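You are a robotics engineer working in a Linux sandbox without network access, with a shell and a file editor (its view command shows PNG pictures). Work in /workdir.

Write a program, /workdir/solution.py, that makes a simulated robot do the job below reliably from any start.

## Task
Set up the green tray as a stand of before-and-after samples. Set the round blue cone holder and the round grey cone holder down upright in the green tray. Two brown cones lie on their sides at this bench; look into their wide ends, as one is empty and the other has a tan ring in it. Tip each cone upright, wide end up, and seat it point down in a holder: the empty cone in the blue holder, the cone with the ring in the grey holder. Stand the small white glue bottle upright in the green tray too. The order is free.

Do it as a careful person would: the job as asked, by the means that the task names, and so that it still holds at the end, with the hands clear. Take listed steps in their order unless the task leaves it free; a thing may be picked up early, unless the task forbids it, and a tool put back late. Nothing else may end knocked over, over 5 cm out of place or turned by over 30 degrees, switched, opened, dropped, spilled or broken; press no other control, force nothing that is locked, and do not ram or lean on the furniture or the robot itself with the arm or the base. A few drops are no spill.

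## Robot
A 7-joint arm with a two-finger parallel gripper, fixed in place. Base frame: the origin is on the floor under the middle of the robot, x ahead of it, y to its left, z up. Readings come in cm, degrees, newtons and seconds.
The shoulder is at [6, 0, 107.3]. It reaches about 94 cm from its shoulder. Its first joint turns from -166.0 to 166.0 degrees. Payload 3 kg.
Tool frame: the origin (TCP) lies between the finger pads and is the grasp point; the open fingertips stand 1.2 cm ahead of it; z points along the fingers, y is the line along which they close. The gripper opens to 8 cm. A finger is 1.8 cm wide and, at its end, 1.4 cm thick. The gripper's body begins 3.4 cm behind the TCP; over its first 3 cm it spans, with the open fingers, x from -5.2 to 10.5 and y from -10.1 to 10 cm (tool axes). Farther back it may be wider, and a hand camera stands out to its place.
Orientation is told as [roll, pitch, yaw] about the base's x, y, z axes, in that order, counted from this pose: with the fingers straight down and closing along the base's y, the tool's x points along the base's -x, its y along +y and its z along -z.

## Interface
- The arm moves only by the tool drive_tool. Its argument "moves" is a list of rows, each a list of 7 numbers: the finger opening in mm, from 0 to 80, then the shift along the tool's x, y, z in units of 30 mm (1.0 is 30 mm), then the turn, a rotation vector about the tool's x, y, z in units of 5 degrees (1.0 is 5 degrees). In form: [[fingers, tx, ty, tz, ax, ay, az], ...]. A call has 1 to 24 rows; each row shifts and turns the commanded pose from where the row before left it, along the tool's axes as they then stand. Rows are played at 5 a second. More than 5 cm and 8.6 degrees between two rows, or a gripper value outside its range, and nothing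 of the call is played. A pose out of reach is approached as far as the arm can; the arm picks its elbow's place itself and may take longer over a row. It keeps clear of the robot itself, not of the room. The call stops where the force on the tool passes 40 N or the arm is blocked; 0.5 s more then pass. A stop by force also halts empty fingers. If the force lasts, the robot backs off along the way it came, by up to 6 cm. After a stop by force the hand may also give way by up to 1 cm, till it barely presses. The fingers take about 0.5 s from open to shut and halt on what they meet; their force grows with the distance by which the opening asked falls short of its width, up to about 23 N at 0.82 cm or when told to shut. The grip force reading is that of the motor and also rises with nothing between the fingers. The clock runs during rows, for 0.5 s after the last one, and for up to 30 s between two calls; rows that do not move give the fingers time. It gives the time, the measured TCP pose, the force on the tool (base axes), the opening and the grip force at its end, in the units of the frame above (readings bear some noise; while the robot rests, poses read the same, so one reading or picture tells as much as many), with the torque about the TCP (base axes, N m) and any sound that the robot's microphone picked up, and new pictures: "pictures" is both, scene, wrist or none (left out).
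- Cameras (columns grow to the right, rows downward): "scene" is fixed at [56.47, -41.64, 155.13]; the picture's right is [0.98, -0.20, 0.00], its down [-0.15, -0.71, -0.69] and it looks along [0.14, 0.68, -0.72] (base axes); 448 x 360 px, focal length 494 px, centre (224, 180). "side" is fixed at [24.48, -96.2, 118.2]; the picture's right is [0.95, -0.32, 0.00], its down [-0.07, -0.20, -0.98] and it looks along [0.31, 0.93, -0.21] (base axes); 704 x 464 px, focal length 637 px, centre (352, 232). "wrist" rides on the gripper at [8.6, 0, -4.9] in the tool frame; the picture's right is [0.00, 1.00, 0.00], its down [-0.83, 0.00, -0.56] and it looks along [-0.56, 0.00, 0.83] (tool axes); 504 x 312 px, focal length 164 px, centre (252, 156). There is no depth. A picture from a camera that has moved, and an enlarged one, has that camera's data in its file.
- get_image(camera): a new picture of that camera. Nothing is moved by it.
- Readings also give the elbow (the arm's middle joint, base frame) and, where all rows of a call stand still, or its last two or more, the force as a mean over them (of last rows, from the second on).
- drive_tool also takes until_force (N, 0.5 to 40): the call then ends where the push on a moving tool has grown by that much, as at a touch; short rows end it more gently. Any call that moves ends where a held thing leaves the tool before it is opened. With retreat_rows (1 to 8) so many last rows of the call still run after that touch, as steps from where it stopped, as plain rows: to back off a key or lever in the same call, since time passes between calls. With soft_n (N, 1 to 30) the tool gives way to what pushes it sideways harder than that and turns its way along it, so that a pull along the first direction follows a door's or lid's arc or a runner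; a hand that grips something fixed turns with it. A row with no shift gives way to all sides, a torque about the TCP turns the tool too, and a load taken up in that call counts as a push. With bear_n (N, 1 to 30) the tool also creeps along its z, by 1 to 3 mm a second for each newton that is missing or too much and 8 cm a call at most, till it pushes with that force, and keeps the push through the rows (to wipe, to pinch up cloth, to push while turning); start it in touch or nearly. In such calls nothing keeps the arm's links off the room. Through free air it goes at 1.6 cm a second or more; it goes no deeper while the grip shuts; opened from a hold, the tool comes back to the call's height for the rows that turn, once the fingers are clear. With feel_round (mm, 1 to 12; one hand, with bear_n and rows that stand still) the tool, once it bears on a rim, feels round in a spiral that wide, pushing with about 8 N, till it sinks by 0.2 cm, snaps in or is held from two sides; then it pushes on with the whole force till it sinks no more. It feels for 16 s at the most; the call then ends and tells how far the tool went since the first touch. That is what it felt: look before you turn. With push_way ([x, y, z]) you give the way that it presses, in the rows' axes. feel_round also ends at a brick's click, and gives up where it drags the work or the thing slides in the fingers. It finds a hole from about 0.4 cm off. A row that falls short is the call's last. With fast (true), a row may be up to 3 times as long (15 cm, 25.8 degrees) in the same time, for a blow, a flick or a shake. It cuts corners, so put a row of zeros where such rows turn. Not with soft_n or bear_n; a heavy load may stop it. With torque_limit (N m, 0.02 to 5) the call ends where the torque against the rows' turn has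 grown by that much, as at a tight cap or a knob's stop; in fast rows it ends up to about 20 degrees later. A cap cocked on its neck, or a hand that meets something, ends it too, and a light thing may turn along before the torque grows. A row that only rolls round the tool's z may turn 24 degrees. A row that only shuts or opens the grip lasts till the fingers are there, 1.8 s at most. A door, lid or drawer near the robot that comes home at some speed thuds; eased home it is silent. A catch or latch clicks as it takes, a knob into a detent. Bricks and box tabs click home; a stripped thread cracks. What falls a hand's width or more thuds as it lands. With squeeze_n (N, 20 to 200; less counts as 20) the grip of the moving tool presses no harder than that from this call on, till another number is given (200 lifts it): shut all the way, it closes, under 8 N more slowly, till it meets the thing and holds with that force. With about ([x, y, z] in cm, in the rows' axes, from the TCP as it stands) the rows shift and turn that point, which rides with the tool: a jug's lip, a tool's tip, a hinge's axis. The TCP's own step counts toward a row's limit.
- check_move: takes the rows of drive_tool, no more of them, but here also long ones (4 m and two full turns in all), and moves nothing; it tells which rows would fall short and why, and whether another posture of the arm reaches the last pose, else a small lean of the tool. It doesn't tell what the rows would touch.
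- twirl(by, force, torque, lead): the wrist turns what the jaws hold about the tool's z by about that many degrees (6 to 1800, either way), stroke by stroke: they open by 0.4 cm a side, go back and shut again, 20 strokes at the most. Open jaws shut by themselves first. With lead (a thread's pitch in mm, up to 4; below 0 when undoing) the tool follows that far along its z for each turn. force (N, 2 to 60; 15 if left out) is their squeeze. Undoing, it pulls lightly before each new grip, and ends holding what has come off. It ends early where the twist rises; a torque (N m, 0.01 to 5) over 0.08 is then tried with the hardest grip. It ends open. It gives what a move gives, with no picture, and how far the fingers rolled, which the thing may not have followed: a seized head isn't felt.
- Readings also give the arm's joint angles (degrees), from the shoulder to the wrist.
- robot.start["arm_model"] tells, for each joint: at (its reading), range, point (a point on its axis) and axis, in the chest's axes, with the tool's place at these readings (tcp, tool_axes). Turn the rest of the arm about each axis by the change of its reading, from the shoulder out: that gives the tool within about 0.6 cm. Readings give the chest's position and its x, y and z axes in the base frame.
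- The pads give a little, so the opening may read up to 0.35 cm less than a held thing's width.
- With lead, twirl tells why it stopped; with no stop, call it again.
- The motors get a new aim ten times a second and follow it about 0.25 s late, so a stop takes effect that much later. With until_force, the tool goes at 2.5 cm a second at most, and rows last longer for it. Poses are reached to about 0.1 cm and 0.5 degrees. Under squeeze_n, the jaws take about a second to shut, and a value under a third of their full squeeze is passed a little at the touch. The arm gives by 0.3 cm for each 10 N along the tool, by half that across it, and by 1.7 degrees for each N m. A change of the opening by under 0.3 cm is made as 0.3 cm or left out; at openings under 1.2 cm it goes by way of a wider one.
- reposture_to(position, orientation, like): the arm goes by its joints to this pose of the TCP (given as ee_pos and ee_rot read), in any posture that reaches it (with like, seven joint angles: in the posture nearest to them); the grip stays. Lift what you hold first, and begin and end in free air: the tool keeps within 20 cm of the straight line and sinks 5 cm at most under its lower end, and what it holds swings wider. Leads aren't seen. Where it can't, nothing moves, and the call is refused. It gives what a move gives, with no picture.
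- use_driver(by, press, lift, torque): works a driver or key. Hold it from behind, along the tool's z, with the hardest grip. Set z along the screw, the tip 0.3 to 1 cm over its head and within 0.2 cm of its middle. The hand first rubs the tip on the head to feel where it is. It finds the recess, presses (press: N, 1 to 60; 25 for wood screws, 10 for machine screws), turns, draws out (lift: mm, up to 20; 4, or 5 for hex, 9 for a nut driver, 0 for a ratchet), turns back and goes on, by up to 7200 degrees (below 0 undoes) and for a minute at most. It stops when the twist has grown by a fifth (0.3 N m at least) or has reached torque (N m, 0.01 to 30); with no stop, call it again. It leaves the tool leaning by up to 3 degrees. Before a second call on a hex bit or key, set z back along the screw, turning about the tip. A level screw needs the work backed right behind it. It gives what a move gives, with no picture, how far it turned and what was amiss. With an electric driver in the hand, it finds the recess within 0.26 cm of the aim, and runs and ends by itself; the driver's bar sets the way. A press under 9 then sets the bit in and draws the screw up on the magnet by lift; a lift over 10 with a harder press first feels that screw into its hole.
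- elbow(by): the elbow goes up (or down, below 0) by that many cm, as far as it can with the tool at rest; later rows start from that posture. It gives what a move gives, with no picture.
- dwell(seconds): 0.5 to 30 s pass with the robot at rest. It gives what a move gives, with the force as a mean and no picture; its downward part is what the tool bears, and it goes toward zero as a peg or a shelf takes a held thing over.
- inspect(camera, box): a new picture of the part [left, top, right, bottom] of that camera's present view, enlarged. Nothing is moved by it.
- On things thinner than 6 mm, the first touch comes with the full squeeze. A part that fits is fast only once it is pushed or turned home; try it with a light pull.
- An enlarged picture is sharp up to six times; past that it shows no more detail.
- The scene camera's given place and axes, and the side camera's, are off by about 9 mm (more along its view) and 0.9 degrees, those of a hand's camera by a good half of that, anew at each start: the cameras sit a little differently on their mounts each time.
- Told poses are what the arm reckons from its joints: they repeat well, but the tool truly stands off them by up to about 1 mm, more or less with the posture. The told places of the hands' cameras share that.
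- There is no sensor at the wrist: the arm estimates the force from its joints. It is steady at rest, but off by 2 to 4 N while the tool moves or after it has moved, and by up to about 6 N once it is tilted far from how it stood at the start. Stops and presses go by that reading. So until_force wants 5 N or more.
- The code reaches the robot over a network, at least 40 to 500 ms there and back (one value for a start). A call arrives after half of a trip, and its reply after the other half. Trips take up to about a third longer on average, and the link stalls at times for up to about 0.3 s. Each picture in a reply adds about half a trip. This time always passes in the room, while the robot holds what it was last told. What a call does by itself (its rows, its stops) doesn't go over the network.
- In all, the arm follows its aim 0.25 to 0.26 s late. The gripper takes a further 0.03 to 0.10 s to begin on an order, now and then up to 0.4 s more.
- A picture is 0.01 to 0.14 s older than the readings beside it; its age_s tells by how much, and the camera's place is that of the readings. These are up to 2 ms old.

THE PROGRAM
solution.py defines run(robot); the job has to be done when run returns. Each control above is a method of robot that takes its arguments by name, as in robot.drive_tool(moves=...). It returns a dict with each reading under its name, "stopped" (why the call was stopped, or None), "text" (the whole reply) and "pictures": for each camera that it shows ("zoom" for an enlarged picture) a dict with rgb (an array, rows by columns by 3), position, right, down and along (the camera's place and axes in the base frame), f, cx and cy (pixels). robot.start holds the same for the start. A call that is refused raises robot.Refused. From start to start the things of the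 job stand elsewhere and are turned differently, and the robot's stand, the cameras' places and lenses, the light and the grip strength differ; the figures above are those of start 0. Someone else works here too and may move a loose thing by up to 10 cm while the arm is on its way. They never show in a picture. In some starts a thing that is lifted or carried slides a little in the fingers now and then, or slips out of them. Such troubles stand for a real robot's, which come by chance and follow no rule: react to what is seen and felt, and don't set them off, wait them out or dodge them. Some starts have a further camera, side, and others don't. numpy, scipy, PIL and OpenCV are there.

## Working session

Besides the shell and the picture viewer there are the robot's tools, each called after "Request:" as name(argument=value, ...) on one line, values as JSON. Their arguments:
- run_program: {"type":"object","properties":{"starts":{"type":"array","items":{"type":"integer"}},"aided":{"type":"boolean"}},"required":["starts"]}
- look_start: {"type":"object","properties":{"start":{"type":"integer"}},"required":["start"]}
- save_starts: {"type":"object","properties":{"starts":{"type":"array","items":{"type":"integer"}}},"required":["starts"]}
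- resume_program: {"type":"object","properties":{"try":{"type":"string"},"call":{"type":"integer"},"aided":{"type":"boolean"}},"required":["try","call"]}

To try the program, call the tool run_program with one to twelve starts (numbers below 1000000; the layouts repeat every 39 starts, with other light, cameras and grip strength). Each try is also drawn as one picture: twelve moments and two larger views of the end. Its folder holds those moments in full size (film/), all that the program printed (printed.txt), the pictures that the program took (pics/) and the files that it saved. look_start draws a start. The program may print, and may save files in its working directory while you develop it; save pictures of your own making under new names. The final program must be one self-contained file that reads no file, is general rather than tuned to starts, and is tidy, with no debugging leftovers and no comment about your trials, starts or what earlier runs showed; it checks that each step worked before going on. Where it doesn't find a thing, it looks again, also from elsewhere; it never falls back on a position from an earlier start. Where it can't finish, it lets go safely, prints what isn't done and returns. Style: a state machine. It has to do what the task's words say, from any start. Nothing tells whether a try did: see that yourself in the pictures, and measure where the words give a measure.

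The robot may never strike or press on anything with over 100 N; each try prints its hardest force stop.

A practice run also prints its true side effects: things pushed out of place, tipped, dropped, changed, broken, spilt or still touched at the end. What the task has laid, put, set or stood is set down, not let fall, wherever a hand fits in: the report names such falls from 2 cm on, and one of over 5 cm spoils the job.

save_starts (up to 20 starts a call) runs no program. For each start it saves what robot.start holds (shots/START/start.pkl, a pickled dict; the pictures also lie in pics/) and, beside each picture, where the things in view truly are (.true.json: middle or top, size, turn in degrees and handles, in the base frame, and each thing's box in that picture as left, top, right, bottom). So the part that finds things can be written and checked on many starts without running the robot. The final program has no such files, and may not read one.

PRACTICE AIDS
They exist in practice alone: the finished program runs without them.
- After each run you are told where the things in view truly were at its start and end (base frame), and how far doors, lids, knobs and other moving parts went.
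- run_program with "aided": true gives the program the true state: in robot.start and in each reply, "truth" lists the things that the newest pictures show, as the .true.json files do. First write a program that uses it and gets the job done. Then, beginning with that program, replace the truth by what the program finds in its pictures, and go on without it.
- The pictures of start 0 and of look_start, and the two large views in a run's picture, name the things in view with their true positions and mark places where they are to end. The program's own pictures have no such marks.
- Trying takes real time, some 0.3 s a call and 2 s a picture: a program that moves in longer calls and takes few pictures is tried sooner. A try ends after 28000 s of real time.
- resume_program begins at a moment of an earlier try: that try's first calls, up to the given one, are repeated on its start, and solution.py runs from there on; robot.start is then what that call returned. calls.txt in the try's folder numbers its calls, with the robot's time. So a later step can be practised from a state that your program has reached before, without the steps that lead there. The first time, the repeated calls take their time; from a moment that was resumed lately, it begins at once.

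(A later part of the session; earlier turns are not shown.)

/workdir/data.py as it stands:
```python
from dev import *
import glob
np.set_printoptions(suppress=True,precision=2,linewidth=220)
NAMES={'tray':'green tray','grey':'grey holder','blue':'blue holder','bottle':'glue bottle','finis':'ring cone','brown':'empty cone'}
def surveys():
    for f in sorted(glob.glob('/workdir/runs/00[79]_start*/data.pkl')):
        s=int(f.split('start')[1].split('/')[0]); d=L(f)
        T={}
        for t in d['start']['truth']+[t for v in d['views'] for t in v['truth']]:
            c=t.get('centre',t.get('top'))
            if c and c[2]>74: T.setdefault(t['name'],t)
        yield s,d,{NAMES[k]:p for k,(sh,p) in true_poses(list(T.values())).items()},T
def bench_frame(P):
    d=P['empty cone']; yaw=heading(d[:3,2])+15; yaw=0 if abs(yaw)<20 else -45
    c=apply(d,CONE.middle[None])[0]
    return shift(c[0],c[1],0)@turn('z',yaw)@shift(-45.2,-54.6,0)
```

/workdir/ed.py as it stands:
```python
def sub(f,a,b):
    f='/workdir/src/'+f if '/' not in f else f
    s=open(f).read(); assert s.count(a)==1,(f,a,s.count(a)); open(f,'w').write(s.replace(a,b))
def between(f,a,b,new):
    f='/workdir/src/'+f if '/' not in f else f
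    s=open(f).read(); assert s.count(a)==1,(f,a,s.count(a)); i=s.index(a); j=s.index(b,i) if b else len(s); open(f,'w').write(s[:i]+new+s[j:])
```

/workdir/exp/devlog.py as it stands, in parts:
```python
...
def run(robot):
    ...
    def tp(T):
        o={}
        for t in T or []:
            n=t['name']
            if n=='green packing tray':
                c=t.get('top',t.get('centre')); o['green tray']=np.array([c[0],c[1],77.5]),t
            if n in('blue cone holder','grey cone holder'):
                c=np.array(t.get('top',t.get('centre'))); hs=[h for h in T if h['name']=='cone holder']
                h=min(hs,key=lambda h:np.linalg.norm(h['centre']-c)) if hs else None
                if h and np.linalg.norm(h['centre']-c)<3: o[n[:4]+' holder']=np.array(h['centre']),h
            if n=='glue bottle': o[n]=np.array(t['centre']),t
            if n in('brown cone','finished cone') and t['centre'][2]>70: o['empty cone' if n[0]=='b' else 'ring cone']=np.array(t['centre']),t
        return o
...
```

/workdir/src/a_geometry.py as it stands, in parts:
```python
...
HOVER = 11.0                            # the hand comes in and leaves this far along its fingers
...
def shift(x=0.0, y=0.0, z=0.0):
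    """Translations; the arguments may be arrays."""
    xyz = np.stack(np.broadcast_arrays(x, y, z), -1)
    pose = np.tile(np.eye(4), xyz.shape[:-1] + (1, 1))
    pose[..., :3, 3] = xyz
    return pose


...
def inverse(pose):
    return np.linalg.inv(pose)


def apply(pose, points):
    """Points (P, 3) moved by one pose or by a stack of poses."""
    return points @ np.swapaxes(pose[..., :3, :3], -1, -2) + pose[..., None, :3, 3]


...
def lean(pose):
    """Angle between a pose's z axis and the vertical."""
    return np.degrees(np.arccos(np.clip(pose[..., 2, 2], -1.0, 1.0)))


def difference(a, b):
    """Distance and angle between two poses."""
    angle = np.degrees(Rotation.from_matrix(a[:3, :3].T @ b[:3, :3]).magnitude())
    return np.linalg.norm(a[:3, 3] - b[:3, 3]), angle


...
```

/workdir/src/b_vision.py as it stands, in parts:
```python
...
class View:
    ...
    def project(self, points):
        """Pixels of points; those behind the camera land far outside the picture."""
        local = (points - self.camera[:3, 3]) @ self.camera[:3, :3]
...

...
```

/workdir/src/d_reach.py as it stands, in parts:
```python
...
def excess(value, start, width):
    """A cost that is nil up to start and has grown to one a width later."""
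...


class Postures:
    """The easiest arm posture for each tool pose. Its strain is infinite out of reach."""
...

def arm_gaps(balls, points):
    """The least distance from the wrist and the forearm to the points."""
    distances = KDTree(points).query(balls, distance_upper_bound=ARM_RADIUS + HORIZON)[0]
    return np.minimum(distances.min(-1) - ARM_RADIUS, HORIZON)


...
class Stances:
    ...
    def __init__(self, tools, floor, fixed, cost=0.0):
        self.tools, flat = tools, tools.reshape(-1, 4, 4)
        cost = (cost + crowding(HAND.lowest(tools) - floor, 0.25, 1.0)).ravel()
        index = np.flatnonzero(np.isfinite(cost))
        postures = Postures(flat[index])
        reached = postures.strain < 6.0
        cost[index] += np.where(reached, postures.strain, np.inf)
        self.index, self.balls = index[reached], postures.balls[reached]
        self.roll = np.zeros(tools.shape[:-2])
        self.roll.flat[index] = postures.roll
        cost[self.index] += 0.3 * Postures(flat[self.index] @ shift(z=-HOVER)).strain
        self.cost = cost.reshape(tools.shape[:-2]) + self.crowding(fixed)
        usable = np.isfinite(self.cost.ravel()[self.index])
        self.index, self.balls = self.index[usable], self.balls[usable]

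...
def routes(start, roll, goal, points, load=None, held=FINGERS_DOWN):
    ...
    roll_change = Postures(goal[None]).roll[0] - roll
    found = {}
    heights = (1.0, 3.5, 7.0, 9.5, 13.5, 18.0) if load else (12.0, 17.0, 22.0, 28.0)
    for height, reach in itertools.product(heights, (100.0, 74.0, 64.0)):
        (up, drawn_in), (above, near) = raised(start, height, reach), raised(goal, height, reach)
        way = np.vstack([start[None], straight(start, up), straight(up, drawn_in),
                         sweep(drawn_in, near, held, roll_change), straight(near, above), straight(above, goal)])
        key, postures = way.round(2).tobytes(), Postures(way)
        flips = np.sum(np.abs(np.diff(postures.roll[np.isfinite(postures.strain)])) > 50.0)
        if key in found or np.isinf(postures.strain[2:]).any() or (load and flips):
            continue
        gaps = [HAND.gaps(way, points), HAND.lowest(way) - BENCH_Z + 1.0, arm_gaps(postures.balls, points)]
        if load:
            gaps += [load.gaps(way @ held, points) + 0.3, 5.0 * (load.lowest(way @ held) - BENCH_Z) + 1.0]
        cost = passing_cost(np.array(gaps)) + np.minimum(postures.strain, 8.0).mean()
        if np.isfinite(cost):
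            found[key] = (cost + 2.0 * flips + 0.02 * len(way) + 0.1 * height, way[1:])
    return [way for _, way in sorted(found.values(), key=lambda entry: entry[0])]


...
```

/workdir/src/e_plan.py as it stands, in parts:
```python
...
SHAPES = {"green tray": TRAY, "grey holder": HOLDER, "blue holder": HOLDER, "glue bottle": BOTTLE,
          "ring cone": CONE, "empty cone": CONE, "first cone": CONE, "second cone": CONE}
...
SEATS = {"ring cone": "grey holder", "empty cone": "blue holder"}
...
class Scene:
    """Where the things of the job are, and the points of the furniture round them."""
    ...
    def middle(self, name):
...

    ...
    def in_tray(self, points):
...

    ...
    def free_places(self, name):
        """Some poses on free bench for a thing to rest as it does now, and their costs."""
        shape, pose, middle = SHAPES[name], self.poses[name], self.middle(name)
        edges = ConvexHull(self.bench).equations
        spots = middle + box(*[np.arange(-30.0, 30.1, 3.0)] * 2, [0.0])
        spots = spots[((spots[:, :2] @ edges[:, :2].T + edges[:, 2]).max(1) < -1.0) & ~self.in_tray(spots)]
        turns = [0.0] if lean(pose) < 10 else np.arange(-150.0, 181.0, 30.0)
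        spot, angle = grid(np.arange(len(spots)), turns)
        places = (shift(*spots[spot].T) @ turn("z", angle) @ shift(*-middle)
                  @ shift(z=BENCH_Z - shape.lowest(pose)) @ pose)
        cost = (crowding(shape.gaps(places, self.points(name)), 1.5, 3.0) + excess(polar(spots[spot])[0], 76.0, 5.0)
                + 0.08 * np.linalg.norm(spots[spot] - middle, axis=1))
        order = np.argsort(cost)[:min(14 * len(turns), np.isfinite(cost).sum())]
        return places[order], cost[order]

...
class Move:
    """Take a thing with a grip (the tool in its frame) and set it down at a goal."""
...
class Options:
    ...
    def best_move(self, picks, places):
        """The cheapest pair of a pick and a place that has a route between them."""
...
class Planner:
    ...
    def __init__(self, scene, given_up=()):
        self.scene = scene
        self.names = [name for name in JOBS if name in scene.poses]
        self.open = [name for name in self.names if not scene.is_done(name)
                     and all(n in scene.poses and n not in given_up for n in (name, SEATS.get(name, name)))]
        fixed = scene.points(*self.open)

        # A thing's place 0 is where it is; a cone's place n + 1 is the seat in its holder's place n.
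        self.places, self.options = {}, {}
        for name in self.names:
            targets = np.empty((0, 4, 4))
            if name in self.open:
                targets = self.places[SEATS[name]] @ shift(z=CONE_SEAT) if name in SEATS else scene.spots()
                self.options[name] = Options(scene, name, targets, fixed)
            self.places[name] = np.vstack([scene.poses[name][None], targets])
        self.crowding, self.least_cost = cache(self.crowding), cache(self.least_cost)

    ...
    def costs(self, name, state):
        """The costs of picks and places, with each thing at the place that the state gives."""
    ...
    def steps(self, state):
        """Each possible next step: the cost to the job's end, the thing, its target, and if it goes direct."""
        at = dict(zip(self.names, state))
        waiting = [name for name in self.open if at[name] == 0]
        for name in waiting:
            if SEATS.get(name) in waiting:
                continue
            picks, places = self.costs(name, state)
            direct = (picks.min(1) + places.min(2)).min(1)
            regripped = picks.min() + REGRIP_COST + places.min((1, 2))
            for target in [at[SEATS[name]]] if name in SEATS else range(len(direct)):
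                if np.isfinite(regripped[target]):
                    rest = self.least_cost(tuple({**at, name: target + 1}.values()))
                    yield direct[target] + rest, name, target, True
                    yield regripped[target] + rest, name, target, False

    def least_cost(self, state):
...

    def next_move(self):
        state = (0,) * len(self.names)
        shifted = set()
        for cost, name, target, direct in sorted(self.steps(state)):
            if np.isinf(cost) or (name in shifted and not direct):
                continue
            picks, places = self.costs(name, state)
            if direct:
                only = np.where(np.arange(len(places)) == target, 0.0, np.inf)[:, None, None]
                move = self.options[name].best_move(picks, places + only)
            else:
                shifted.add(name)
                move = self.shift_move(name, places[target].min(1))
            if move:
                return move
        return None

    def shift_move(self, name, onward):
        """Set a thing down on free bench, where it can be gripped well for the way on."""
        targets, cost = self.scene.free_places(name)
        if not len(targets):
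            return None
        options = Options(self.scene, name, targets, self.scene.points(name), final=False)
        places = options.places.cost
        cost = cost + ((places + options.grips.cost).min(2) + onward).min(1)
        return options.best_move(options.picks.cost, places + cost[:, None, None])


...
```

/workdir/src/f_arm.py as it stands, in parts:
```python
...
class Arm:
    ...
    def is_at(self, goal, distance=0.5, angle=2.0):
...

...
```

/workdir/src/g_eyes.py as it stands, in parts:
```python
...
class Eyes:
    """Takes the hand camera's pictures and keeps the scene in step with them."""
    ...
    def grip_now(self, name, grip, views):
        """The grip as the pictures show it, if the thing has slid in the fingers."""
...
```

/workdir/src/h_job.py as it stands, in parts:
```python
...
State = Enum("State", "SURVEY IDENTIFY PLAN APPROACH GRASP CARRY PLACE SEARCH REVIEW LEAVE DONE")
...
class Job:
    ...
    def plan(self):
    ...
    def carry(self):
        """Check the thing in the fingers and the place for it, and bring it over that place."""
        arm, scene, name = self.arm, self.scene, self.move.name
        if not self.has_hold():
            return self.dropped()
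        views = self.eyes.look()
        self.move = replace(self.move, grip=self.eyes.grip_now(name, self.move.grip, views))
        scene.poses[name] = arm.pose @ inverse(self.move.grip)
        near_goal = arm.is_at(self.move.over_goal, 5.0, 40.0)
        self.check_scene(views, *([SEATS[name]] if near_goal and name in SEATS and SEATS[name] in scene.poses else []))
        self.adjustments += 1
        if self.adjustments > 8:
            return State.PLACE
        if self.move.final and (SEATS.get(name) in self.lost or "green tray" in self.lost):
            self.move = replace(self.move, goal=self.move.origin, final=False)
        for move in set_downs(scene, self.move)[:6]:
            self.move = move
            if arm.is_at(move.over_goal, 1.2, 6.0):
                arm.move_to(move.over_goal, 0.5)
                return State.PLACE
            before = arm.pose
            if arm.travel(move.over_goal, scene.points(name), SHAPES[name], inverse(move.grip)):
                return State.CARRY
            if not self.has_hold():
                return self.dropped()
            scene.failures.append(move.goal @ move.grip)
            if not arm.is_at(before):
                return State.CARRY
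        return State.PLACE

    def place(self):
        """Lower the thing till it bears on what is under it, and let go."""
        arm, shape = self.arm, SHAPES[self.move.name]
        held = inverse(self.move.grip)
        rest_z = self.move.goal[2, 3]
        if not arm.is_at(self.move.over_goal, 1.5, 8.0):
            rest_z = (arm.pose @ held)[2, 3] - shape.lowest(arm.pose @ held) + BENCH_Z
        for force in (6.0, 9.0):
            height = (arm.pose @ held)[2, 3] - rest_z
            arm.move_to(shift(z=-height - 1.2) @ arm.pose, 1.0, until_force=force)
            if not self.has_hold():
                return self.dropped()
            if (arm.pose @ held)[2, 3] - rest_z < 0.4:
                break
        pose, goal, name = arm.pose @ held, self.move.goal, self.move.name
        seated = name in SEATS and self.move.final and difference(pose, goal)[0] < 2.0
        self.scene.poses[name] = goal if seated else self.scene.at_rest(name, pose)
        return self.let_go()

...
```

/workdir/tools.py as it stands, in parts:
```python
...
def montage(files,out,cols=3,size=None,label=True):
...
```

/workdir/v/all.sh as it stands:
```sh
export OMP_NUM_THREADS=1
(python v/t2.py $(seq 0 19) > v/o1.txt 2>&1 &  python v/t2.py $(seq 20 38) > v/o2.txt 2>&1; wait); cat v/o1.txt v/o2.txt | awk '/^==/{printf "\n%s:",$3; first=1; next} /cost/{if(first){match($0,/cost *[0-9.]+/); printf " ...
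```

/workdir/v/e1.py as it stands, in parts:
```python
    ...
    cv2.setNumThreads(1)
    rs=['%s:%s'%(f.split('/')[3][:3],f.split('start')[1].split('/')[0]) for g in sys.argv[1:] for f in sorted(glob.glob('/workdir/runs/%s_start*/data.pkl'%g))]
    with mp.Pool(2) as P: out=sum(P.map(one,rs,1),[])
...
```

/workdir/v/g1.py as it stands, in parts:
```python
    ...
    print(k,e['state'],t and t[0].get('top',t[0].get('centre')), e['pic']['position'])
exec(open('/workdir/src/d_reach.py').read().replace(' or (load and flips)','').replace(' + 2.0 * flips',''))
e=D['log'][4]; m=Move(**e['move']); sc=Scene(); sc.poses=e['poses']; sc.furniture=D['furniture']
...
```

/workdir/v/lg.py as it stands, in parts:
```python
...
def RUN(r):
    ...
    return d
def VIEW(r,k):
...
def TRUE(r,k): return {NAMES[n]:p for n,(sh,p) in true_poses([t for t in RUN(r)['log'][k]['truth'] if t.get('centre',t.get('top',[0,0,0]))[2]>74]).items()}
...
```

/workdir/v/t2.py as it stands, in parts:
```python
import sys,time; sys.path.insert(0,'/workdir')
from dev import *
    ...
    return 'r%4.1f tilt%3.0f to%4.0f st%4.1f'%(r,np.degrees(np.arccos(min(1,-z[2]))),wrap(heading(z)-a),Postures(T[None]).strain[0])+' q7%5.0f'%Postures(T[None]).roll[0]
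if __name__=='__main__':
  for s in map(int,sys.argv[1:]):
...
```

```bash
cd /workdir; cat > /tmp/e.py <<'E'
import sys; sys.path.insert(0,'/workdir')
from ed import *
sub('d_reach.py','''        cost[self.index] += 0.3 * Postures(flat[self.index] @ shift(z=-HOVER)).strain
''','''
        # The hand has to come in and to rise from there without the wrist flipping over.
        backed = Postures(flat[self.index] @ shift(z=-HOVER))
        raised = Postures(shift(z=7.0) @ flat[self.index])
        rolls = np.array([backed.roll, postures.roll[reached], raised.roll])
        cost[self.index] += 0.3 * (backed.strain + np.minimum(raised.strain, 8.0)) + 3.0 * flips(rolls)
''')
sub('d_reach.py','''def arm_gaps(''','''def flips(rolls):
    """How often the easiest posture jumps along a series of poses."""
    return np.sum(np.abs(np.diff(rolls, axis=0)) > 50.0, axis=0)


def arm_gaps(''')
sub('d_reach.py','''        flips = np.sum(np.abs(np.diff(postures.roll[np.isfinite(postures.strain)])) > 50.0)
        if key in found or np.isinf(postures.strain[2:]).any() or (load and flips):
''','''        jumps = flips(postures.roll[np.isfinite(postures.strain)])
        if key in found or np.isinf(postures.strain[2:]).any() or (load and jumps):
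''')
sub('d_reach.py','2.0 * flips +','2.0 * jumps +')
between('e_plan.py','    def next_move(self):','    def shift_move','''    def next_move(self):
        """The first move of the cheapest plan. A step with no route is struck out, and the plan is made anew."""
        state = (0,) * len(self.names)
        for _ in range(20):
            cost, name, target, direct = min(self.steps(state), default=(np.inf, None, None, None))
            if np.isinf(cost):
                break
            picks, places = self.costs(name, state)
            if direct:
                only = np.where(np.arange(len(places)) == target, 0.0, np.inf)[:, None, None]
                move = self.options[name].best_move(picks, places + only)
            else:
                move = self.shift_move(name, places[target].min(1))
            if move:
                return move
            self.struck.add((name, target if direct else None))
            self.least_cost.cache_clear()
        return None

''')
sub('e_plan.py','''                    yield direct[target] + rest, name, target, True
                    yield regripped[target] + rest, name, target, False
''','''                    if (name, target) not in self.struck:
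                        yield direct[target] + rest, name, target, True
                    if (name, None) not in self.struck:
                        yield regripped[target] + rest, name, target, False
''')
sub('e_plan.py','''        self.crowding, self.least_cost = cache''','''        self.struck = set()     # things with their targets, or with None for a shift, that have no route
        self.crowding, self.least_cost = cache''')
sub('h_job.py','''            if not arm.is_at(before):
                return State.CARRY
        return State.PLACE
''','''            if not arm.is_at(before):
                return State.CARRY
        return State.PLACE
''')
sub('h_job.py','''        seated = name in SEATS and''','''        if difference(pose, self.move.origin)[0] < 2.0:
            self.scene.failures.append(arm.pose)
        seated = name in SEATS and''')
E
python /tmp/e.py; export OMP_NUM_THREADS=1; (python v/t2.py 6 9 | cut -c1-170 > /tmp/a.txt &  python v/t2.py 10 27 | cut -c1-170; wait; cat /tmp/a.txt)
```

```text
== layout 10
  glue bottle 1 cost  14.6 | r87.9 tilt 32 to -18 st 1.2 q7 -146 | r64.3 tilt 32 to 135 st 0.2 q7   33 | [5.6 8.2] 3.8s routes 7 0.1s jump [11, 17, 17, 28, 11, 11, 11]
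  grey holder 1 cost  11.0 | r66.7 tilt  0 to  54 st 0.0 q7  -54 | r65.2 tilt  0 to  60 st 0.0 q7  -59 | [-5.6  8.2] 1.2s routes 8 0.1s jump [5, 5, 5, 5, 5, 5, 5, 5]
  ring cone   0 cost   9.2 | r76.2 tilt 28 to -82 st 0.3 q7   10 | r66.8 tilt 28 to-136 st 0.1 q7 -117 | [-13.26  15.68] 1.0s routes 10 0.2s jump [11, 11, 11, 11, 11, 11,
  blue holder 1 cost   3.1 | r81.0 tilt 12 to  17 st 0.0 q7  -19 | r80.8 tilt 12 to   0 st 0.0 q7   -2 | [ 0.  -8.2] 1.0s routes 11 0.2s jump [5, 5, 5, 5, 5, 5, 5, 5]
  empty cone  1 cost   2.9 | r72.3 tilt 39 to  81 st 0.5 q7   10 | r79.6 tilt 40 to   0 st 0.0 q7   -2 | [-0.  -8.2] 0.2s routes 15 0.1s jump [5, 5, 5, 5, 5, 5, 5, 5]
  ring cone   1 cost   1.6 | r66.1 tilt 45 to 118 st 0.2 q7   -2 | r64.0 tilt 32 to   0 st 0.0 q7   -2 | [-5.6  8.2] 0.1s routes 8 0.1s jump [5, 5, 5, 5, 5, 5, 5, 5]
== layout 27
  grey holder 1 cost  19.5 | r59.2 tilt  0 to 119 st 0.1 q7 -117 | r66.4 tilt  0 to 120 st 0.1 q7 -123 | [ 5.6 -8.2] 2.9s routes 6 0.1s jump [5, 5, 5, 5, 5, 5]
  ring cone   1 cost  15.9 | r62.6 tilt 51 to  -7 st 4.7 q7  -77 | r65.9 tilt 24 to  61 st 0.2 q7  -94 | [ 5.6 -8.2] 1.3s routes 2 0.1s jump [11, 11]
  glue bottle 1 cost   9.9 | r77.1 tilt 48 to -66 st 0.7 q7  -65 | r58.9 tilt 48 to  90 st 0.6 q7   38 | [0. 0.] 1.2s routes 4 0.1s jump [5, 11, 5, 11]
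  blue holder 1 cost   4.2 | r83.0 tilt 12 to   9 st 0.5 q7  -13 | r50.8 tilt 12 to  15 st 0.0 q7  -25 | [0.  8.2] 0.8s routes 6 0.1s jump [5, 5, 5, 5, 5, 5]
  empty cone  1 cost   2.1 | r66.4 tilt 45 to  96 st 0.4 q7    4 | r49.6 tilt 32 to   0 st 0.8 q7   -2 | [0.  8.2] 0.1s routes 5 0.1s jump [5, 5, 5, 5, 5]
== layout 6
  grey holder 1 cost  11.5 | r78.4 tilt  0 to  83 st 0.0 q7  -82 | r70.0 tilt  0 to 105 st 0.0 q7 -105 | [0.  8.2] 3.1s routes 11 0.1s jump [5, 5, 5, 5, 5, 5, 5, 5]
  ring cone   1 cost  11.3 | r66.0 tilt 31 to-141 st 0.1 q7  -94 | r69.3 tilt 55 to  61 st 1.1 q7 -128 | [0.  8.2] 1.0s routes 12 0.1s jump [11, 5, 5, 5, 5, 5, 5, 5]
  glue bottle 1 cost   8.1 | r77.0 tilt 40 to -57 st 0.6 q7  -77 | r70.0 tilt 40 to  90 st 0.4 q7   56 | [ 0. -0.] 0.9s routes 4 0.1s jump [5, 5, 5, 5]
  blue holder 1 cost   4.4 | r86.8 tilt 34 to  -0 st 0.0 q7   -2 | r71.1 tilt 34 to 105 st 0.2 q7 -128 | [ 0.  -8.2] 0.7s routes 10 0.1s jump [11, 11, 17, 11, 11, 22, 11,
  empty cone  1 cost   1.9 | r68.4 tilt 45 to  92 st 0.4 q7   10 | r69.8 tilt 32 to   0 st 0.0 q7   -2 | [ 0.  -8.2] 0.1s routes 10 0.1s jump [5, 5, 5, 5, 5, 5, 5, 5]
== layout 9
  grey holder 1 cost  18.6 | r72.1 tilt 12 to 150 st 0.1 q7   27 | r50.9 tilt 12 to 135 st 0.1 q7   33 | [ 5.6 -8.2] 2.3s routes 8 0.1s jump [5, 5, 5, 5, 5, 5, 5, 5]
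  ring cone   1 cost  16.2 | r61.7 tilt 45 to  76 st 0.7 q7    4 | r51.5 tilt 32 to 121 st 0.2 q7 -146 | [ 5.6 -8.2] 1.5s routes 6 0.1s jump [11, 11, 11, 11, 11, 11]
  blue holder 0 cost  14.0 | r89.7 tilt 42 to  -4 st 1.4 q7 -169 | r77.9 tilt 42 to  -5 st 0.3 q7 -174 | [-2.83 35.28] 2.4s routes 16 0.1s jump [11, 11, 5, 5, 5, 5, 5, 5]
  blue holder 1 cost   7.3 | r78.4 tilt  0 to  56 st 0.1 q7  -82 | r56.0 tilt  0 to  75 st 0.0 q7  -77 | [5.6 8.2] 1.3s routes 12 0.1s jump [5, 5, 5, 5, 5, 5, 5, 5]
  empty cone  1 cost   5.3 | r66.3 tilt 29 to  52 st 0.7 q7 -180 | r56.7 tilt 62 to 121 st 0.3 q7   33 | [5.6 8.2] 0.5s routes 5 0.1s jump [17, 17, 17, 22, 34]
  glue bottle 1 cost   2.3 | r71.2 tilt 32 to-103 st 0.2 q7  -54 | r58.4 tilt 32 to-165 st 0.0 q7   -8 | [0. 0.] 0.4s routes 5 0.1s jump [5, 5, 5, 5, 5]
```

```bash
cd /workdir; cat > /tmp/e.py <<'E'
import sys; sys.path.insert(0,'/workdir')
from ed import *
sub('d_reach.py','''np.where(reached, postures.strain, np.inf)''','''np.where(reached, postures.strain + excess(postures.strain, 2.0, 1.2), np.inf)''')
sub('e_plan.py','''        spots = spots[((spots[:, :2] @ edges[:, :2].T + edges[:, 2]).max(1) < -1.0) & ~self.in_tray(spots)]
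''','''        inside = -(spots[:, :2] @ edges[:, :2].T + edges[:, 2]).max(1)
        spots = spots[(inside > 0.5 * shape.radius) & ~self.in_tray(spots)]
''')
E
python /tmp/e.py; export OMP_NUM_THREADS=1; time bash v/all.sh; echo; cat v/o1.txt v/o2.txt | grep -E "^==|jump" | awk '/^==/{l=$3;next} {j=$0; sub(/.*jump \[/,"",j); split(j,a,","); if (a[1]+0>50 || $0~/routes [12] / || $0~/st [2-9]\./) print l, $0}' | sed -E 's/cost *[0-9.]+//; s/\| \[.*routes/ routes/; s/  +/ /g' | cut -c1-130
```

```text
0: cost  17.7 grey ring glue* glue blue empty
1: cost  18.6 grey ring glue* glue blue empty
2: cost   8.3 grey ring glue blue empty
3: cost   8.9 grey ring glue blue empty
4: cost  17.1 grey ring blue glue* glue empty
5: cost  15.2 grey ring glue blue* blue empty
6: cost  11.5 grey ring glue blue empty
7: cost  18.6 glue* glue grey ring blue empty
8: cost  22.4 grey ring glue  SETDOWN DIFFERS 0.0 60 blue* blue empty
9: cost  18.6 grey ring blue* blue empty glue
10: cost  14.6 glue grey ring* blue empty ring
11: cost  10.9 grey ring glue* glue blue empty
12: cost  10.8 grey ring glue blue empty
13: cost  10.5 grey ring glue blue empty
14: cost  17.7 grey ring glue blue* blue empty
15: cost  21.0 grey ring glue blue* blue empty
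16: cost  15.1 grey ring glue blue empty
17: cost  10.6 grey ring glue blue empty
18: cost  18.6 grey ring blue* blue empty glue
19: cost  11.9 grey ring glue blue empty
20: cost   9.1 grey ring glue blue empty
21: cost  11.8 grey ring glue blue empty
22: cost  14.4 grey ring glue* glue blue empty
23: cost  19.6 glue grey ring blue* blue empty
24: cost  19.4 grey ring glue* glue blue empty
25: cost  17.3 grey ring glue* glue blue empty
26: cost  11.6 glue grey ring blue empty
27: cost  20.0 grey ring glue* glue blue empty
28: cost   8.0 grey ring glue blue empty
29: cost  19.7 grey ring glue blue* blue empty
30: cost  11.2 grey ring glue blue empty
31: cost 112.5 grey ring blue* blue empty    none; undone ['glue bottle']
32: cost  10.0 grey ring glue blue empty
33: cost  12.9 grey ring glue blue empty
34: cost   9.7 grey ring glue blue empty
35: cost  19.8 grey ring glue* glue blue* blue empty
36: cost  18.6 grey ring glue blue* blue empty
37: cost  13.0 grey ring blue empty glue* glue
38: cost  19.2 grey ring glue blue* blue empty
0 glue bottle 0 | r90.3 tilt 50 to -23 st 2.0 q7 -117 | r77.2 tilt 50 to -76 st 0.6 q7 -65 routes 11 0.1s jump [11, 11, 11, 11, 17
8 glue bottle 1 | r80.8 tilt 40 to -16 st 0.6 q7 -111 | r62.2 tilt 40 to 15 st 2.0 q7 -186 routes 11 0.2s jump [17, 45, 11, 40, 45
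18 blue holder 0 | r89.8 tilt 42 to -12 st 2.0 q7 -157 | r78.1 tilt 42 to -4 st 0.3 q7 -174 routes 14 0.1s jump [11, 11, 11, 5, 34
27 ring cone 1 | r62.6 tilt 45 to -14 st 3.1 q7 -77 | r51.0 tilt 32 to -0 st 0.6 q7 -2 routes 2 0.2s jump [17, 17]
real	3m10.927s
user	5m58.469s
sys	0m4.974s
```

```bash
cd /workdir; grep -n -B6 -A8 "grasp    -> PLAN" runs/017_start25/dev.txt | cut -c1-170; grep -n -B3 -A6 "MOVED" runs/017_start24/dev.txt | cut -c1-170; grep -n -B3 -A3 "FAILED" runs/017_start21/dev.txt runs/017_start23/dev.txt | cut -c20-230
```

```text
30-      track grey holder HIDDEN grey  err [ 0.11 -0.05  0.  ] yaw 0 tilt 0/0
31-carry    -> PLACE    t=120 cpu=0.2 pic=18 ring  err [-0.06 -0.09 -0.01] yaw -0 tilt 71/72 op 6.99 q [ 65  39   2 109  58  11   6]
32-      touch z=79.50 [0.1, 0.6, 3.5]
33-place    -> PLAN     t=125 cpu=0.2 pic=19 ring  err [-0.05 -0.17 -0.03] yaw -0 tilt 71/71 op 7.98 q [ 65  23  -1 122  54  15  10]
34-plan     -> APPROACH t=125 cpu=2.9 pic=19 glue bottle final=0 | r85.9 a46 z82.0 tilt40 to-44 | r81.8 a49 z82.0 tilt40 to-47
35-approach -> GRASP    t=131 cpu=0.2 pic=20 glue  err [ 0.21 -0.05  0.  ] yaw 6 tilt 0/0 op 7.98 q [ 87  62 -49  80  12  29  56]
36:grasp    -> PLAN     t=143 cpu=0.4 pic=22 op 7.99
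37-plan     -> APPROACH t=143 cpu=2.4 pic=22 glue bottle final=0 | r85.7 a46 z82.0 tilt40 to-46 | r81.6 a49 z82.0 tilt40 to-49
38-approach -> GRASP    t=147 cpu=0.2 pic=23 glue  err [0.12 0.04 0.  ] yaw 6 tilt 0/0 op 7.99 q [ 88  63 -50  78  13  32  58]
39-grasp    -> CARRY    t=156 cpu=0.1 pic=24 op 1.34
40-      slid 0.35 8.6
41-carry    -> CARRY    t=158 cpu=0.4 pic=25 glue  err [-0.33  0.01  0.23] yaw 5 tilt 9/9 op 1.34 q [ 90  76 -54  76   9  25  69]
42-carry    -> PLACE    t=160 cpu=0.2 pic=26 glue  err [-0.28  0.03  0.16] yaw 5 tilt 0/0 op 1.34 q [ 90  75 -54  76  10  25  69]
43-      touch z=81.80 [0.0, -0.5, 0.5]
44-place    -> PLAN     t=165 cpu=0.2 pic=27 glue  err [ 0.14 -0.08  0.  ] yaw 4 tilt 0/0 op 7.98 q [104  65 -58  92   8  26  70]
39-      slid 0.33 0.8
40-carry    -> PLACE    t=198 cpu=0.3 pic=29 glue  err [ 1.  -0.  -0.5] yaw -37 tilt 1/16 op 1.48 q [ 38  49 -29  95  54  23 -26]
41-      touch z=82.30 [-2.6, -1.6, 1.1]
42:      track glue bottle MOVED glue  err [1.33 0.11 0.  ] yaw -24 tilt 0/0
43-place    -> PLAN     t=204 cpu=0.3 pic=30 glue  err [1.33 0.11 0.  ] yaw -24 tilt 0/0 op 8.00 q [ 44  34 -35 108  47  24 -23]
44-plan     -> APPROACH t=204 cpu=1.3 pic=30 glue bottle final=1 | r74.6 a11 z79.3 tilt32 to12 | r62.1 a37 z79.7 tilt32 to15
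45-      find glue bottle True glue  err [-0.07 -0.05  0.  ] yaw -4 tilt 0/0
46:      track glue bottle MOVED glue  err [-0.07 -0.05  0.  ] yaw -4 tilt 0/0
47-approach -> PLAN     t=216 cpu=0.6 pic=31 glue  err [-0.07 -0.05  0.  ] yaw -4 tilt 0/0 op 8.00 q [  -9   33   18  117   -6    1 -193]
48-plan     -> APPROACH t=216 cpu=1.6 pic=31 glue bottle final=1 | r73.2 a11 z79.3 tilt32 to-44 | r62.1 a37 z79.7 tilt32 to15
49-approach -> GRASP    t=221 cpu=0.2 pic=32 glue  err [ 0.01 -0.01  0.  ] yaw -2 tilt 0/0 op 8.00 q [  60   43  -45  110    5   19 -124]
50-grasp    -> CARRY    t=232 cpu=0.2 pic=33 op 2.08
51-carry    -> CARRY    t=238 cpu=0.5 pic=34 glue  err [-0.02 -0.01  0.01] yaw 1 tilt 0/0 op 2.08 q [  25   36    7  127  -22  -15 -175]
52-carry    -> PLACE    t=240 cpu=0.3 pic=35 glue  err [-0.   -0.03  0.02] yaw 1 tilt 0/0 op 2.08 q [  25   36    7  127  -21  -14 -175]
v.txt-31-      touch z=85.77 [0.2, -0.8, 1.7]
v.txt-32-place    -> PLAN     t=165 cpu=0.2 pic=21 ring  err [-0.08 -0.02 -0.05] yaw 0 tilt 0/1 op 8.00 q [48 45 23 88 54 47 68]
v.txt-33-plan     -> APPROACH t=165 cpu=1.0 pic=21 glue bottle final=1 | r86.2 a61 z79.3 tilt32 to-32 | r71.1 a84 z79.7 tilt32 to15
v.txt:34:      travel FAILED r81.3 a63 z88.6 tilt32 to-34 from r75.1 a74 z92.1 tilt55 to64
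v.txt-35-approach -> PLAN     t=165 cpu=0.0 pic=21 glue  err [ 0. -0.  0.] yaw 6 tilt 0/0 op 8.00 q [48 45 23 88 54 47 68]
v.txt-36-plan     -> APPROACH t=165 cpu=0.8 pic=21 glue bottle final=1 | r86.1 a60 z79.3 tilt32 to13 | r71.1 a84 z79.7 tilt32 to15
v.txt:37:      travel FAILED r80.5 a59 z88.6 tilt32 to14 from r75.1 a74 z92.1 tilt55 to64
v.txt-38-approach -> PLAN     t=165 cpu=0.0 pic=21 glue  err [ 0. -0.  0.] yaw 6 tilt 0/0 op 8.00 q [48 45 23 88 54 47 68]
v.txt-39-plan     -> APPROACH t=165 cpu=0.8 pic=21 glue bottle final=1 | r86.2 a60 z79.3 tilt40 to43 | r71.1 a84 z79.7 tilt40 to30
v.txt-40-approach -> GRASP    t=171 cpu=0.2 pic=22 glue  err [-0.19  0.1   0.  ] yaw 3 tilt 0/0 op 8.00 q [49 52  7 75 47 35 94]

v.txt-38-      touch z=79.66 [-0.9, 0.0, 1.8]
v.txt-39-place    -> PLAN     t=182 cpu=0.2 pic=28 glue  err [ 0.03 -0.02  0.  ] yaw -0 tilt 0/0 op 7.99 q [ 42  69 -20  34  21 110   3]
v.txt-40-plan     -> APPROACH t=182 cpu=2.8 pic=28 blue holder final=0 | r89.9 a17 z79.9 tilt42 to-7 | r75.2 a12 z79.9 tilt42 to-2
v.txt:41:      travel FAILED r82.6 a18 z88.1 tilt42 to-8 from r68.4 a36 z89.0 tilt32 to171
v.txt-42-approach -> PLAN     t=182 cpu=0.0 pic=28 blue  err [0.05 0.01 0.  ] yaw -4 tilt 0/0 op 7.99 q [ 42  69 -20  34  21 110   3]
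v.txt-43-plan     -> APPROACH t=182 cpu=2.0 pic=28 blue holder final=0 | r89.9 a17 z79.9 tilt42 to8 | r76.7 a16 z79.9 tilt42 to9
v.txt-44-approach -> GRASP    t=191 cpu=0.2 pic=29 blue  err [-0.04  0.02  0.  ] yaw 0 tilt 0/0 op 7.99 q [ 24  53  -5  80  49   8 -49]
```

```bash
cd /workdir; sed -n 18,31p runs/017_start25/dev.txt | cut -c1-170; sed -n 33,40p runs/017_start24/dev.txt | cut -c1-170; cd v; export OMP_NUM_THREADS=1; cat > g2.py <<'E'
from lg import *
ims=[]
for r,ks in (('017:24',(25,26,27,28,29)),('017:25',(20,21,23,24,25))):
    for k in ks:
        v=VIEW(r,k); T=TRUE(r,k); e=RUN(r)['log'][k]
        t=[t for t in e['truth'] if t['name']=='glue bottle']
        print(r,k,e['state'],t and (t[0]['centre'],t[0]['yaw'],t[0]['tilt']),v.tool[:3,3])
        c=v.project(np.array(t[0]['centre'])).astype(int); im=cv2.copyMakeBorder(v.rgb[:,:,::-1],60,60,60,60,0)[c[1]:c[1]+120,c[0]:c[0]+120]
        ims.append(cv2.resize(im,None,fx=2.5,fy=2.5,interpolation=cv2.INTER_CUBIC))
montage(ims,'/workdir/pics/m.png',5)
E
python g2.py
```

```text
approach -> GRASP    t=76 cpu=0.4 pic=10 grey  err [ 0.11 -0.11  0.  ] yaw 4 tilt 0/0 op 7.99 q [ 58  22   4 119  16  35 -72]
grasp    -> CARRY    t=86 cpu=0.3 pic=11 op 5.18
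      slid 0.02 7.3
carry    -> CARRY    t=90 cpu=0.5 pic=12 grey  err [-0.15  0.22  0.09] yaw 1 tilt 7/0 op 5.18 q [ 68  53  12  82  14  38 -75]
carry    -> PLACE    t=92 cpu=0.3 pic=13 grey  err [-0.14  0.15  0.04] yaw 0 tilt 0/7 op 5.18 q [ 68  53  12  82  14  38 -75]
      touch z=79.60 [-0.7, -0.5, -0.4]
      touch z=79.58 [-1.3, 0.3, 0.2]
place    -> PLAN     t=98 cpu=0.2 pic=14 grey  err [ 0.11 -0.05  0.  ] yaw 0 tilt 0/0 op 7.98 q [ 64  40  14  89  13  44 -76]
plan     -> APPROACH t=98 cpu=1.8 pic=14 ring cone final=0 | r62.9 a88 z79.8 tilt28 to92 | r67.6 a64 z79.4 tilt28 to26
approach -> GRASP    t=104 cpu=0.2 pic=15 ring  err [ 0.12 -0.1  -0.05] yaw -0 tilt 71/71 op 7.98 q [ 68  31  10 102  28  56 -35]
grasp    -> CARRY    t=112 cpu=0.1 pic=16 op 6.99
carry    -> CARRY    t=118 cpu=0.3 pic=17 ring  err [ 0.11 -0.13  0.01] yaw -0 tilt 71/72 op 6.99 q [ 64  39   3 109  59  11   5]
      track grey holder HIDDEN grey  err [ 0.11 -0.05  0.  ] yaw 0 tilt 0/0
carry    -> PLACE    t=120 cpu=0.2 pic=18 ring  err [-0.06 -0.09 -0.01] yaw -0 tilt 71/72 op 6.99 q [ 65  39   2 109  58  11   6]
place    -> PLAN     t=170 cpu=0.2 pic=25 ring  err [ 0.01  0.   -0.07] yaw 3 tilt 0/1 op 8.00 q [  14   30    9  104   58   54 -120]
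plan     -> APPROACH t=170 cpu=2.6 pic=25 glue bottle final=0 | r86.2 a-0 z82.0 tilt40 to-42 | r75.5 a11 z82.0 tilt40 to-8
approach -> GRASP    t=181 cpu=0.3 pic=26 glue  err [-0.01 -0.05  0.  ] yaw -7 tilt 0/0 op 8.00 q [ 49  74 -63  78  42  33  38]
grasp    -> CARRY    t=192 cpu=0.1 pic=27 op 1.52
      slid 2.93 16.0
carry    -> CARRY    t=196 cpu=0.5 pic=28 glue  err [ 0.66 -0.63 -0.35] yaw -40 tilt 16/5 op 1.48 q [ 39  50 -30  94  54  22 -25]
      slid 0.33 0.8
carry    -> PLACE    t=198 cpu=0.3 pic=29 glue  err [ 1.  -0.  -0.5] yaw -37 tilt 1/16 op 1.48 q [ 38  49 -29  95  54  23 -26]
017:24 25 approach ([92.5, -0.5, 80.4], -104.0, 0) [86.95  4.39 90.42]
017:24 26 grasp ([92.5, -0.5, 80.4], -104.0, 0) [89.71  1.85 85.83]
017:24 27 carry ([92.8, -1.0, 81.2], -73.0, 5) [92.11 -0.29 82.86]
017:24 28 carry ([79.8, 14.4, 82.5], -29.0, 16) [79.28 14.28 84.36]
017:24 29 place ([78.0, 14.4, 80.4], -28.0, 0) [74.71 13.04 92.23]
017:25 20 grasp ([66.2, 61.4, 80.4], 86.0, 0) [62.77 61.26 85.79]
017:25 21 grasp ([66.9, 61.3, 80.4], 83.0, 0) [58.63 61.05 90.46]
017:25 23 grasp ([66.9, 61.3, 80.4], 83.0, 0) [63.34 61.33 85.86]
017:25 24 carry ([67.9, 61.4, 81.2], 84.0, 9) [66.47 61.31 82.86]
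017:25 25 carry ([60.7, 61.2, 81.8], 84.0, 0) [59.09 61.18 83.2 ]
```

View /workdir/pics/m.png

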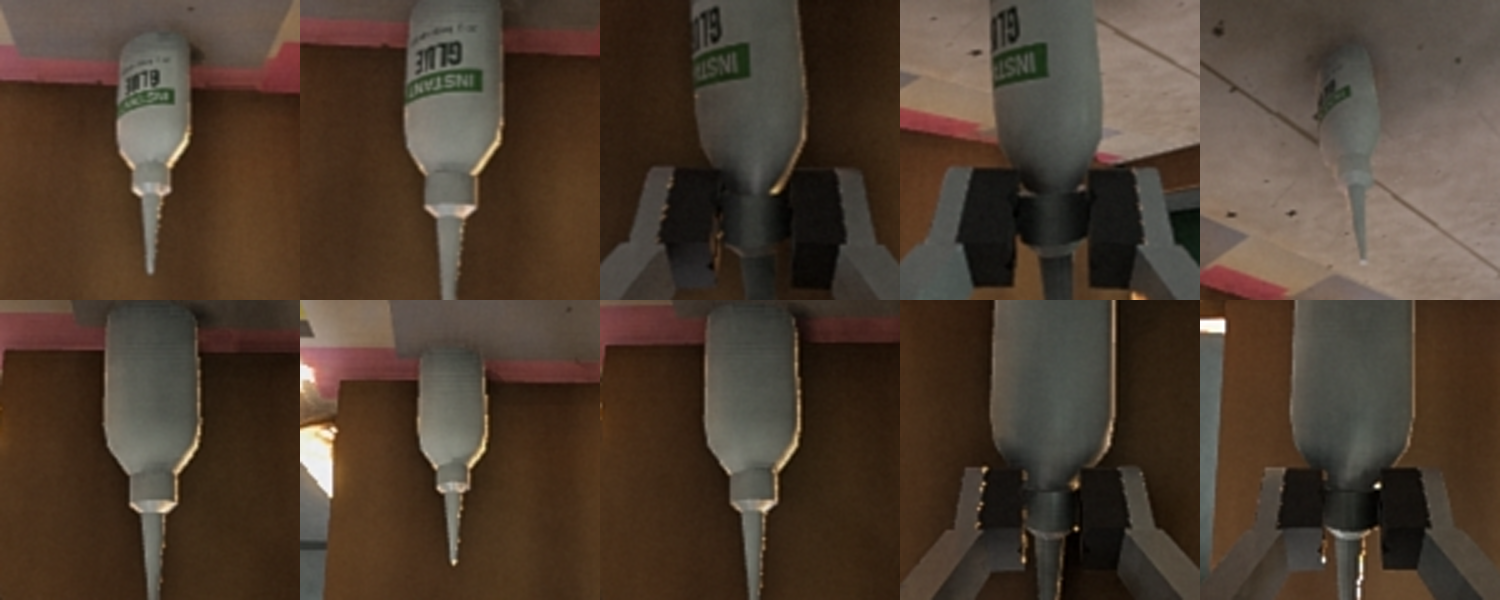

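```bash
cd /workdir/v; export OMP_NUM_THREADS=1 OPENBLAS_NUM_THREADS=1; cat > g3.py <<'E'
from lg import *
import os
TN={'glue bottle':'glue bottle','ring cone':'finished cone','empty cone':'brown cone'}
def truth_of(e,name,near):
    c=[t for t in e['truth'] if t['name']==TN.get(name,'cone holder') and 'centre' in t]
    c=[t for t in c if np.linalg.norm(t['centre']-near)<4]
    return c[0] if c else None
def cases(pat):
    for f in sorted(glob.glob('/workdir/runs/%s_start*/data.pkl'%pat)):
        r=f.split('/')[3].replace('_start',':'); d=RUN(r)
        for k,e in enumerate(d['log']):
            if e['state']=='carry' and e['move'] and e['truth']: yield r,k,e
def errs(name,pose,t):
    sh=SHAPES[name]; c=apply(pose,np.array([[0,0,sh.middle[2]]]))[0]
    return np.linalg.norm(c-t['centre']),abs(lean(pose)-t['tilt'])
if __name__=='__main__':
  rows=[]
  for r,k,e in cases(sys.argv[1]):
    m=Move(**e['move']); v=VIEW(r,k); sc=Scene(); sc.poses=dict(e['poses']); ey=Eyes.__new__(Eyes); ey.scene=sc
    before=v.tool@inverse(m.grip); t=truth_of(e,m.name,apply(before,SHAPES[m.name].middle[None])[0])
    if t is None: continue
    g=ey.grip_now(m.name,m.grip,[v]); a=errs(m.name,before,t); b=errs(m.name,v.tool@inverse(g),t)
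    rows.append((m.name[-4:],a,b))
    if b[0]>0.55 or b[1]>3.5 or a[1]>3.5 or a[0]>0.7: print(r,k,m.name,'op %.1f before %.2f %.1f after %.2f %.1f'%(e['opening'],*a,*b))
  for n in ('lder','cone','ttle'):
    A=np.array([x[1]+x[2] for x in rows if x[0]==n]); print(n,len(A),A.mean(0),A.max(0))
E
(python g3.py '01[23]' > /tmp/a.txt & python g3.py 017; wait; cat /tmp/a.txt)
```

```text
017:10 50 glue bottle op 2.0 before 0.72 3.8 after 0.56 2.2
017:20 13 grey holder op 5.2 before 1.17 0.0 after 0.08 7.0
017:20 14 grey holder op 5.2 before 0.62 5.5 after 0.17 5.3
017:20 19 ring cone op 7.0 before 0.59 3.8 after 0.23 0.4
017:20 34 blue holder op 5.9 before 1.14 0.3 after 1.14 0.3
017:20 35 blue holder op 5.9 before 1.14 0.5 after 0.87 7.2
017:20 36 blue holder op 5.9 before 0.97 5.7 after 0.97 5.7
017:20 41 empty cone op 6.9 before 0.55 5.4 after 0.25 2.7
017:21 33 empty cone op 7.0 before 0.48 4.1 after 0.19 0.3
017:22 21 glue bottle op 1.5 before 0.60 2.8 after 0.35 7.5
017:22 22 glue bottle op 1.5 before 0.32 10.5 after 0.32 10.5
017:24 27 glue bottle op 1.5 before 0.60 4.8 after 0.92 10.9
017:24 28 glue bottle op 1.5 before 0.91 15.7 after 1.11 15.1
017:25 11 grey holder op 5.2 before 0.13 0.2 after 0.34 7.4
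017:25 12 grey holder op 5.2 before 0.24 7.0 after 0.24 7.0
017:25 24 glue bottle op 1.3 before 1.03 9.0 after 0.45 0.5
017:25 40 empty cone op 6.9 before 0.57 4.9 after 0.16 0.3
lder 53 [0.23 0.64 0.2  1.05] [1.17 6.97 1.14 7.43]
cone 53 [0.17 0.68 0.15 0.41] [0.59 5.43 0.4  2.71]
ttle 33 [0.28 1.73 0.27 1.81] [ 1.03 15.67  1.11 15.15]
012:0 25 glue bottle op 1.5 before 0.22 3.8 after 0.22 3.8
012:1 40 blue holder op 5.2 before 0.18 6.8 after 0.46 0.6
012:1 81 empty cone op 6.9 before 0.61 4.9 after 0.28 0.1
012:4 21 glue bottle op 1.5 before 0.33 3.8 after 0.26 0.5
012:4 25 glue bottle op 2.9 before 0.16 0.2 after 0.65 21.3
012:4 26 glue bottle op 2.9 before 0.07 6.8 after 0.42 2.1
012:5 52 grey holder op 5.2 before 0.75 0.7 after 2.41 31.2
012:5 53 grey holder op 5.2 before 0.34 7.7 after 0.34 7.7
013:0 38 blue holder op 5.3 before 0.45 3.8 after 0.47 5.7
013:0 39 blue holder op 5.3 before 0.41 4.7 after 0.10 1.3
013:1 13 grey holder op 5.2 before 1.07 0.1 after 1.35 26.8
013:1 28 glue bottle op 1.4 before 0.90 4.8 after 1.82 7.2
013:1 37 glue bottle op 1.4 before 1.12 2.8 after 0.98 2.2
013:1 38 glue bottle op 1.4 before 0.92 3.7 after 0.90 2.0
013:1 39 glue bottle op 1.4 before 0.93 4.8 after 0.93 4.8
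013:1 43 glue bottle op 2.1 before 0.72 0.2 after 0.25 2.9
013:1 48 blue holder op 5.2 before 0.71 0.7 after 0.71 0.7
013:1 49 blue holder op 5.2 before 0.73 0.8 after 0.73 0.8
013:1 54 empty cone op 6.9 before 0.46 5.4 after 0.19 0.4
013:12 16 grey holder op 5.2 before 0.15 0.2 after 0.35 5.8
013:12 17 grey holder op 5.2 before 0.39 5.5 after 0.39 5.5
013:12 34 empty cone op 7.0 before 0.51 4.9 after 0.17 0.4
013:13 12 grey holder op 5.2 before 0.98 2.8 after 0.17 1.7
lder 88 [0.2  0.67 0.2  1.29] [ 1.07  7.67  2.41 31.2 ]
cone 115 [0.2  0.55 0.18 0.4 ] [0.61 5.44 0.44 2.49]
ttle 41 [0.28 1.12 0.31 1.56] [ 1.12  6.85  1.82 21.25]
```

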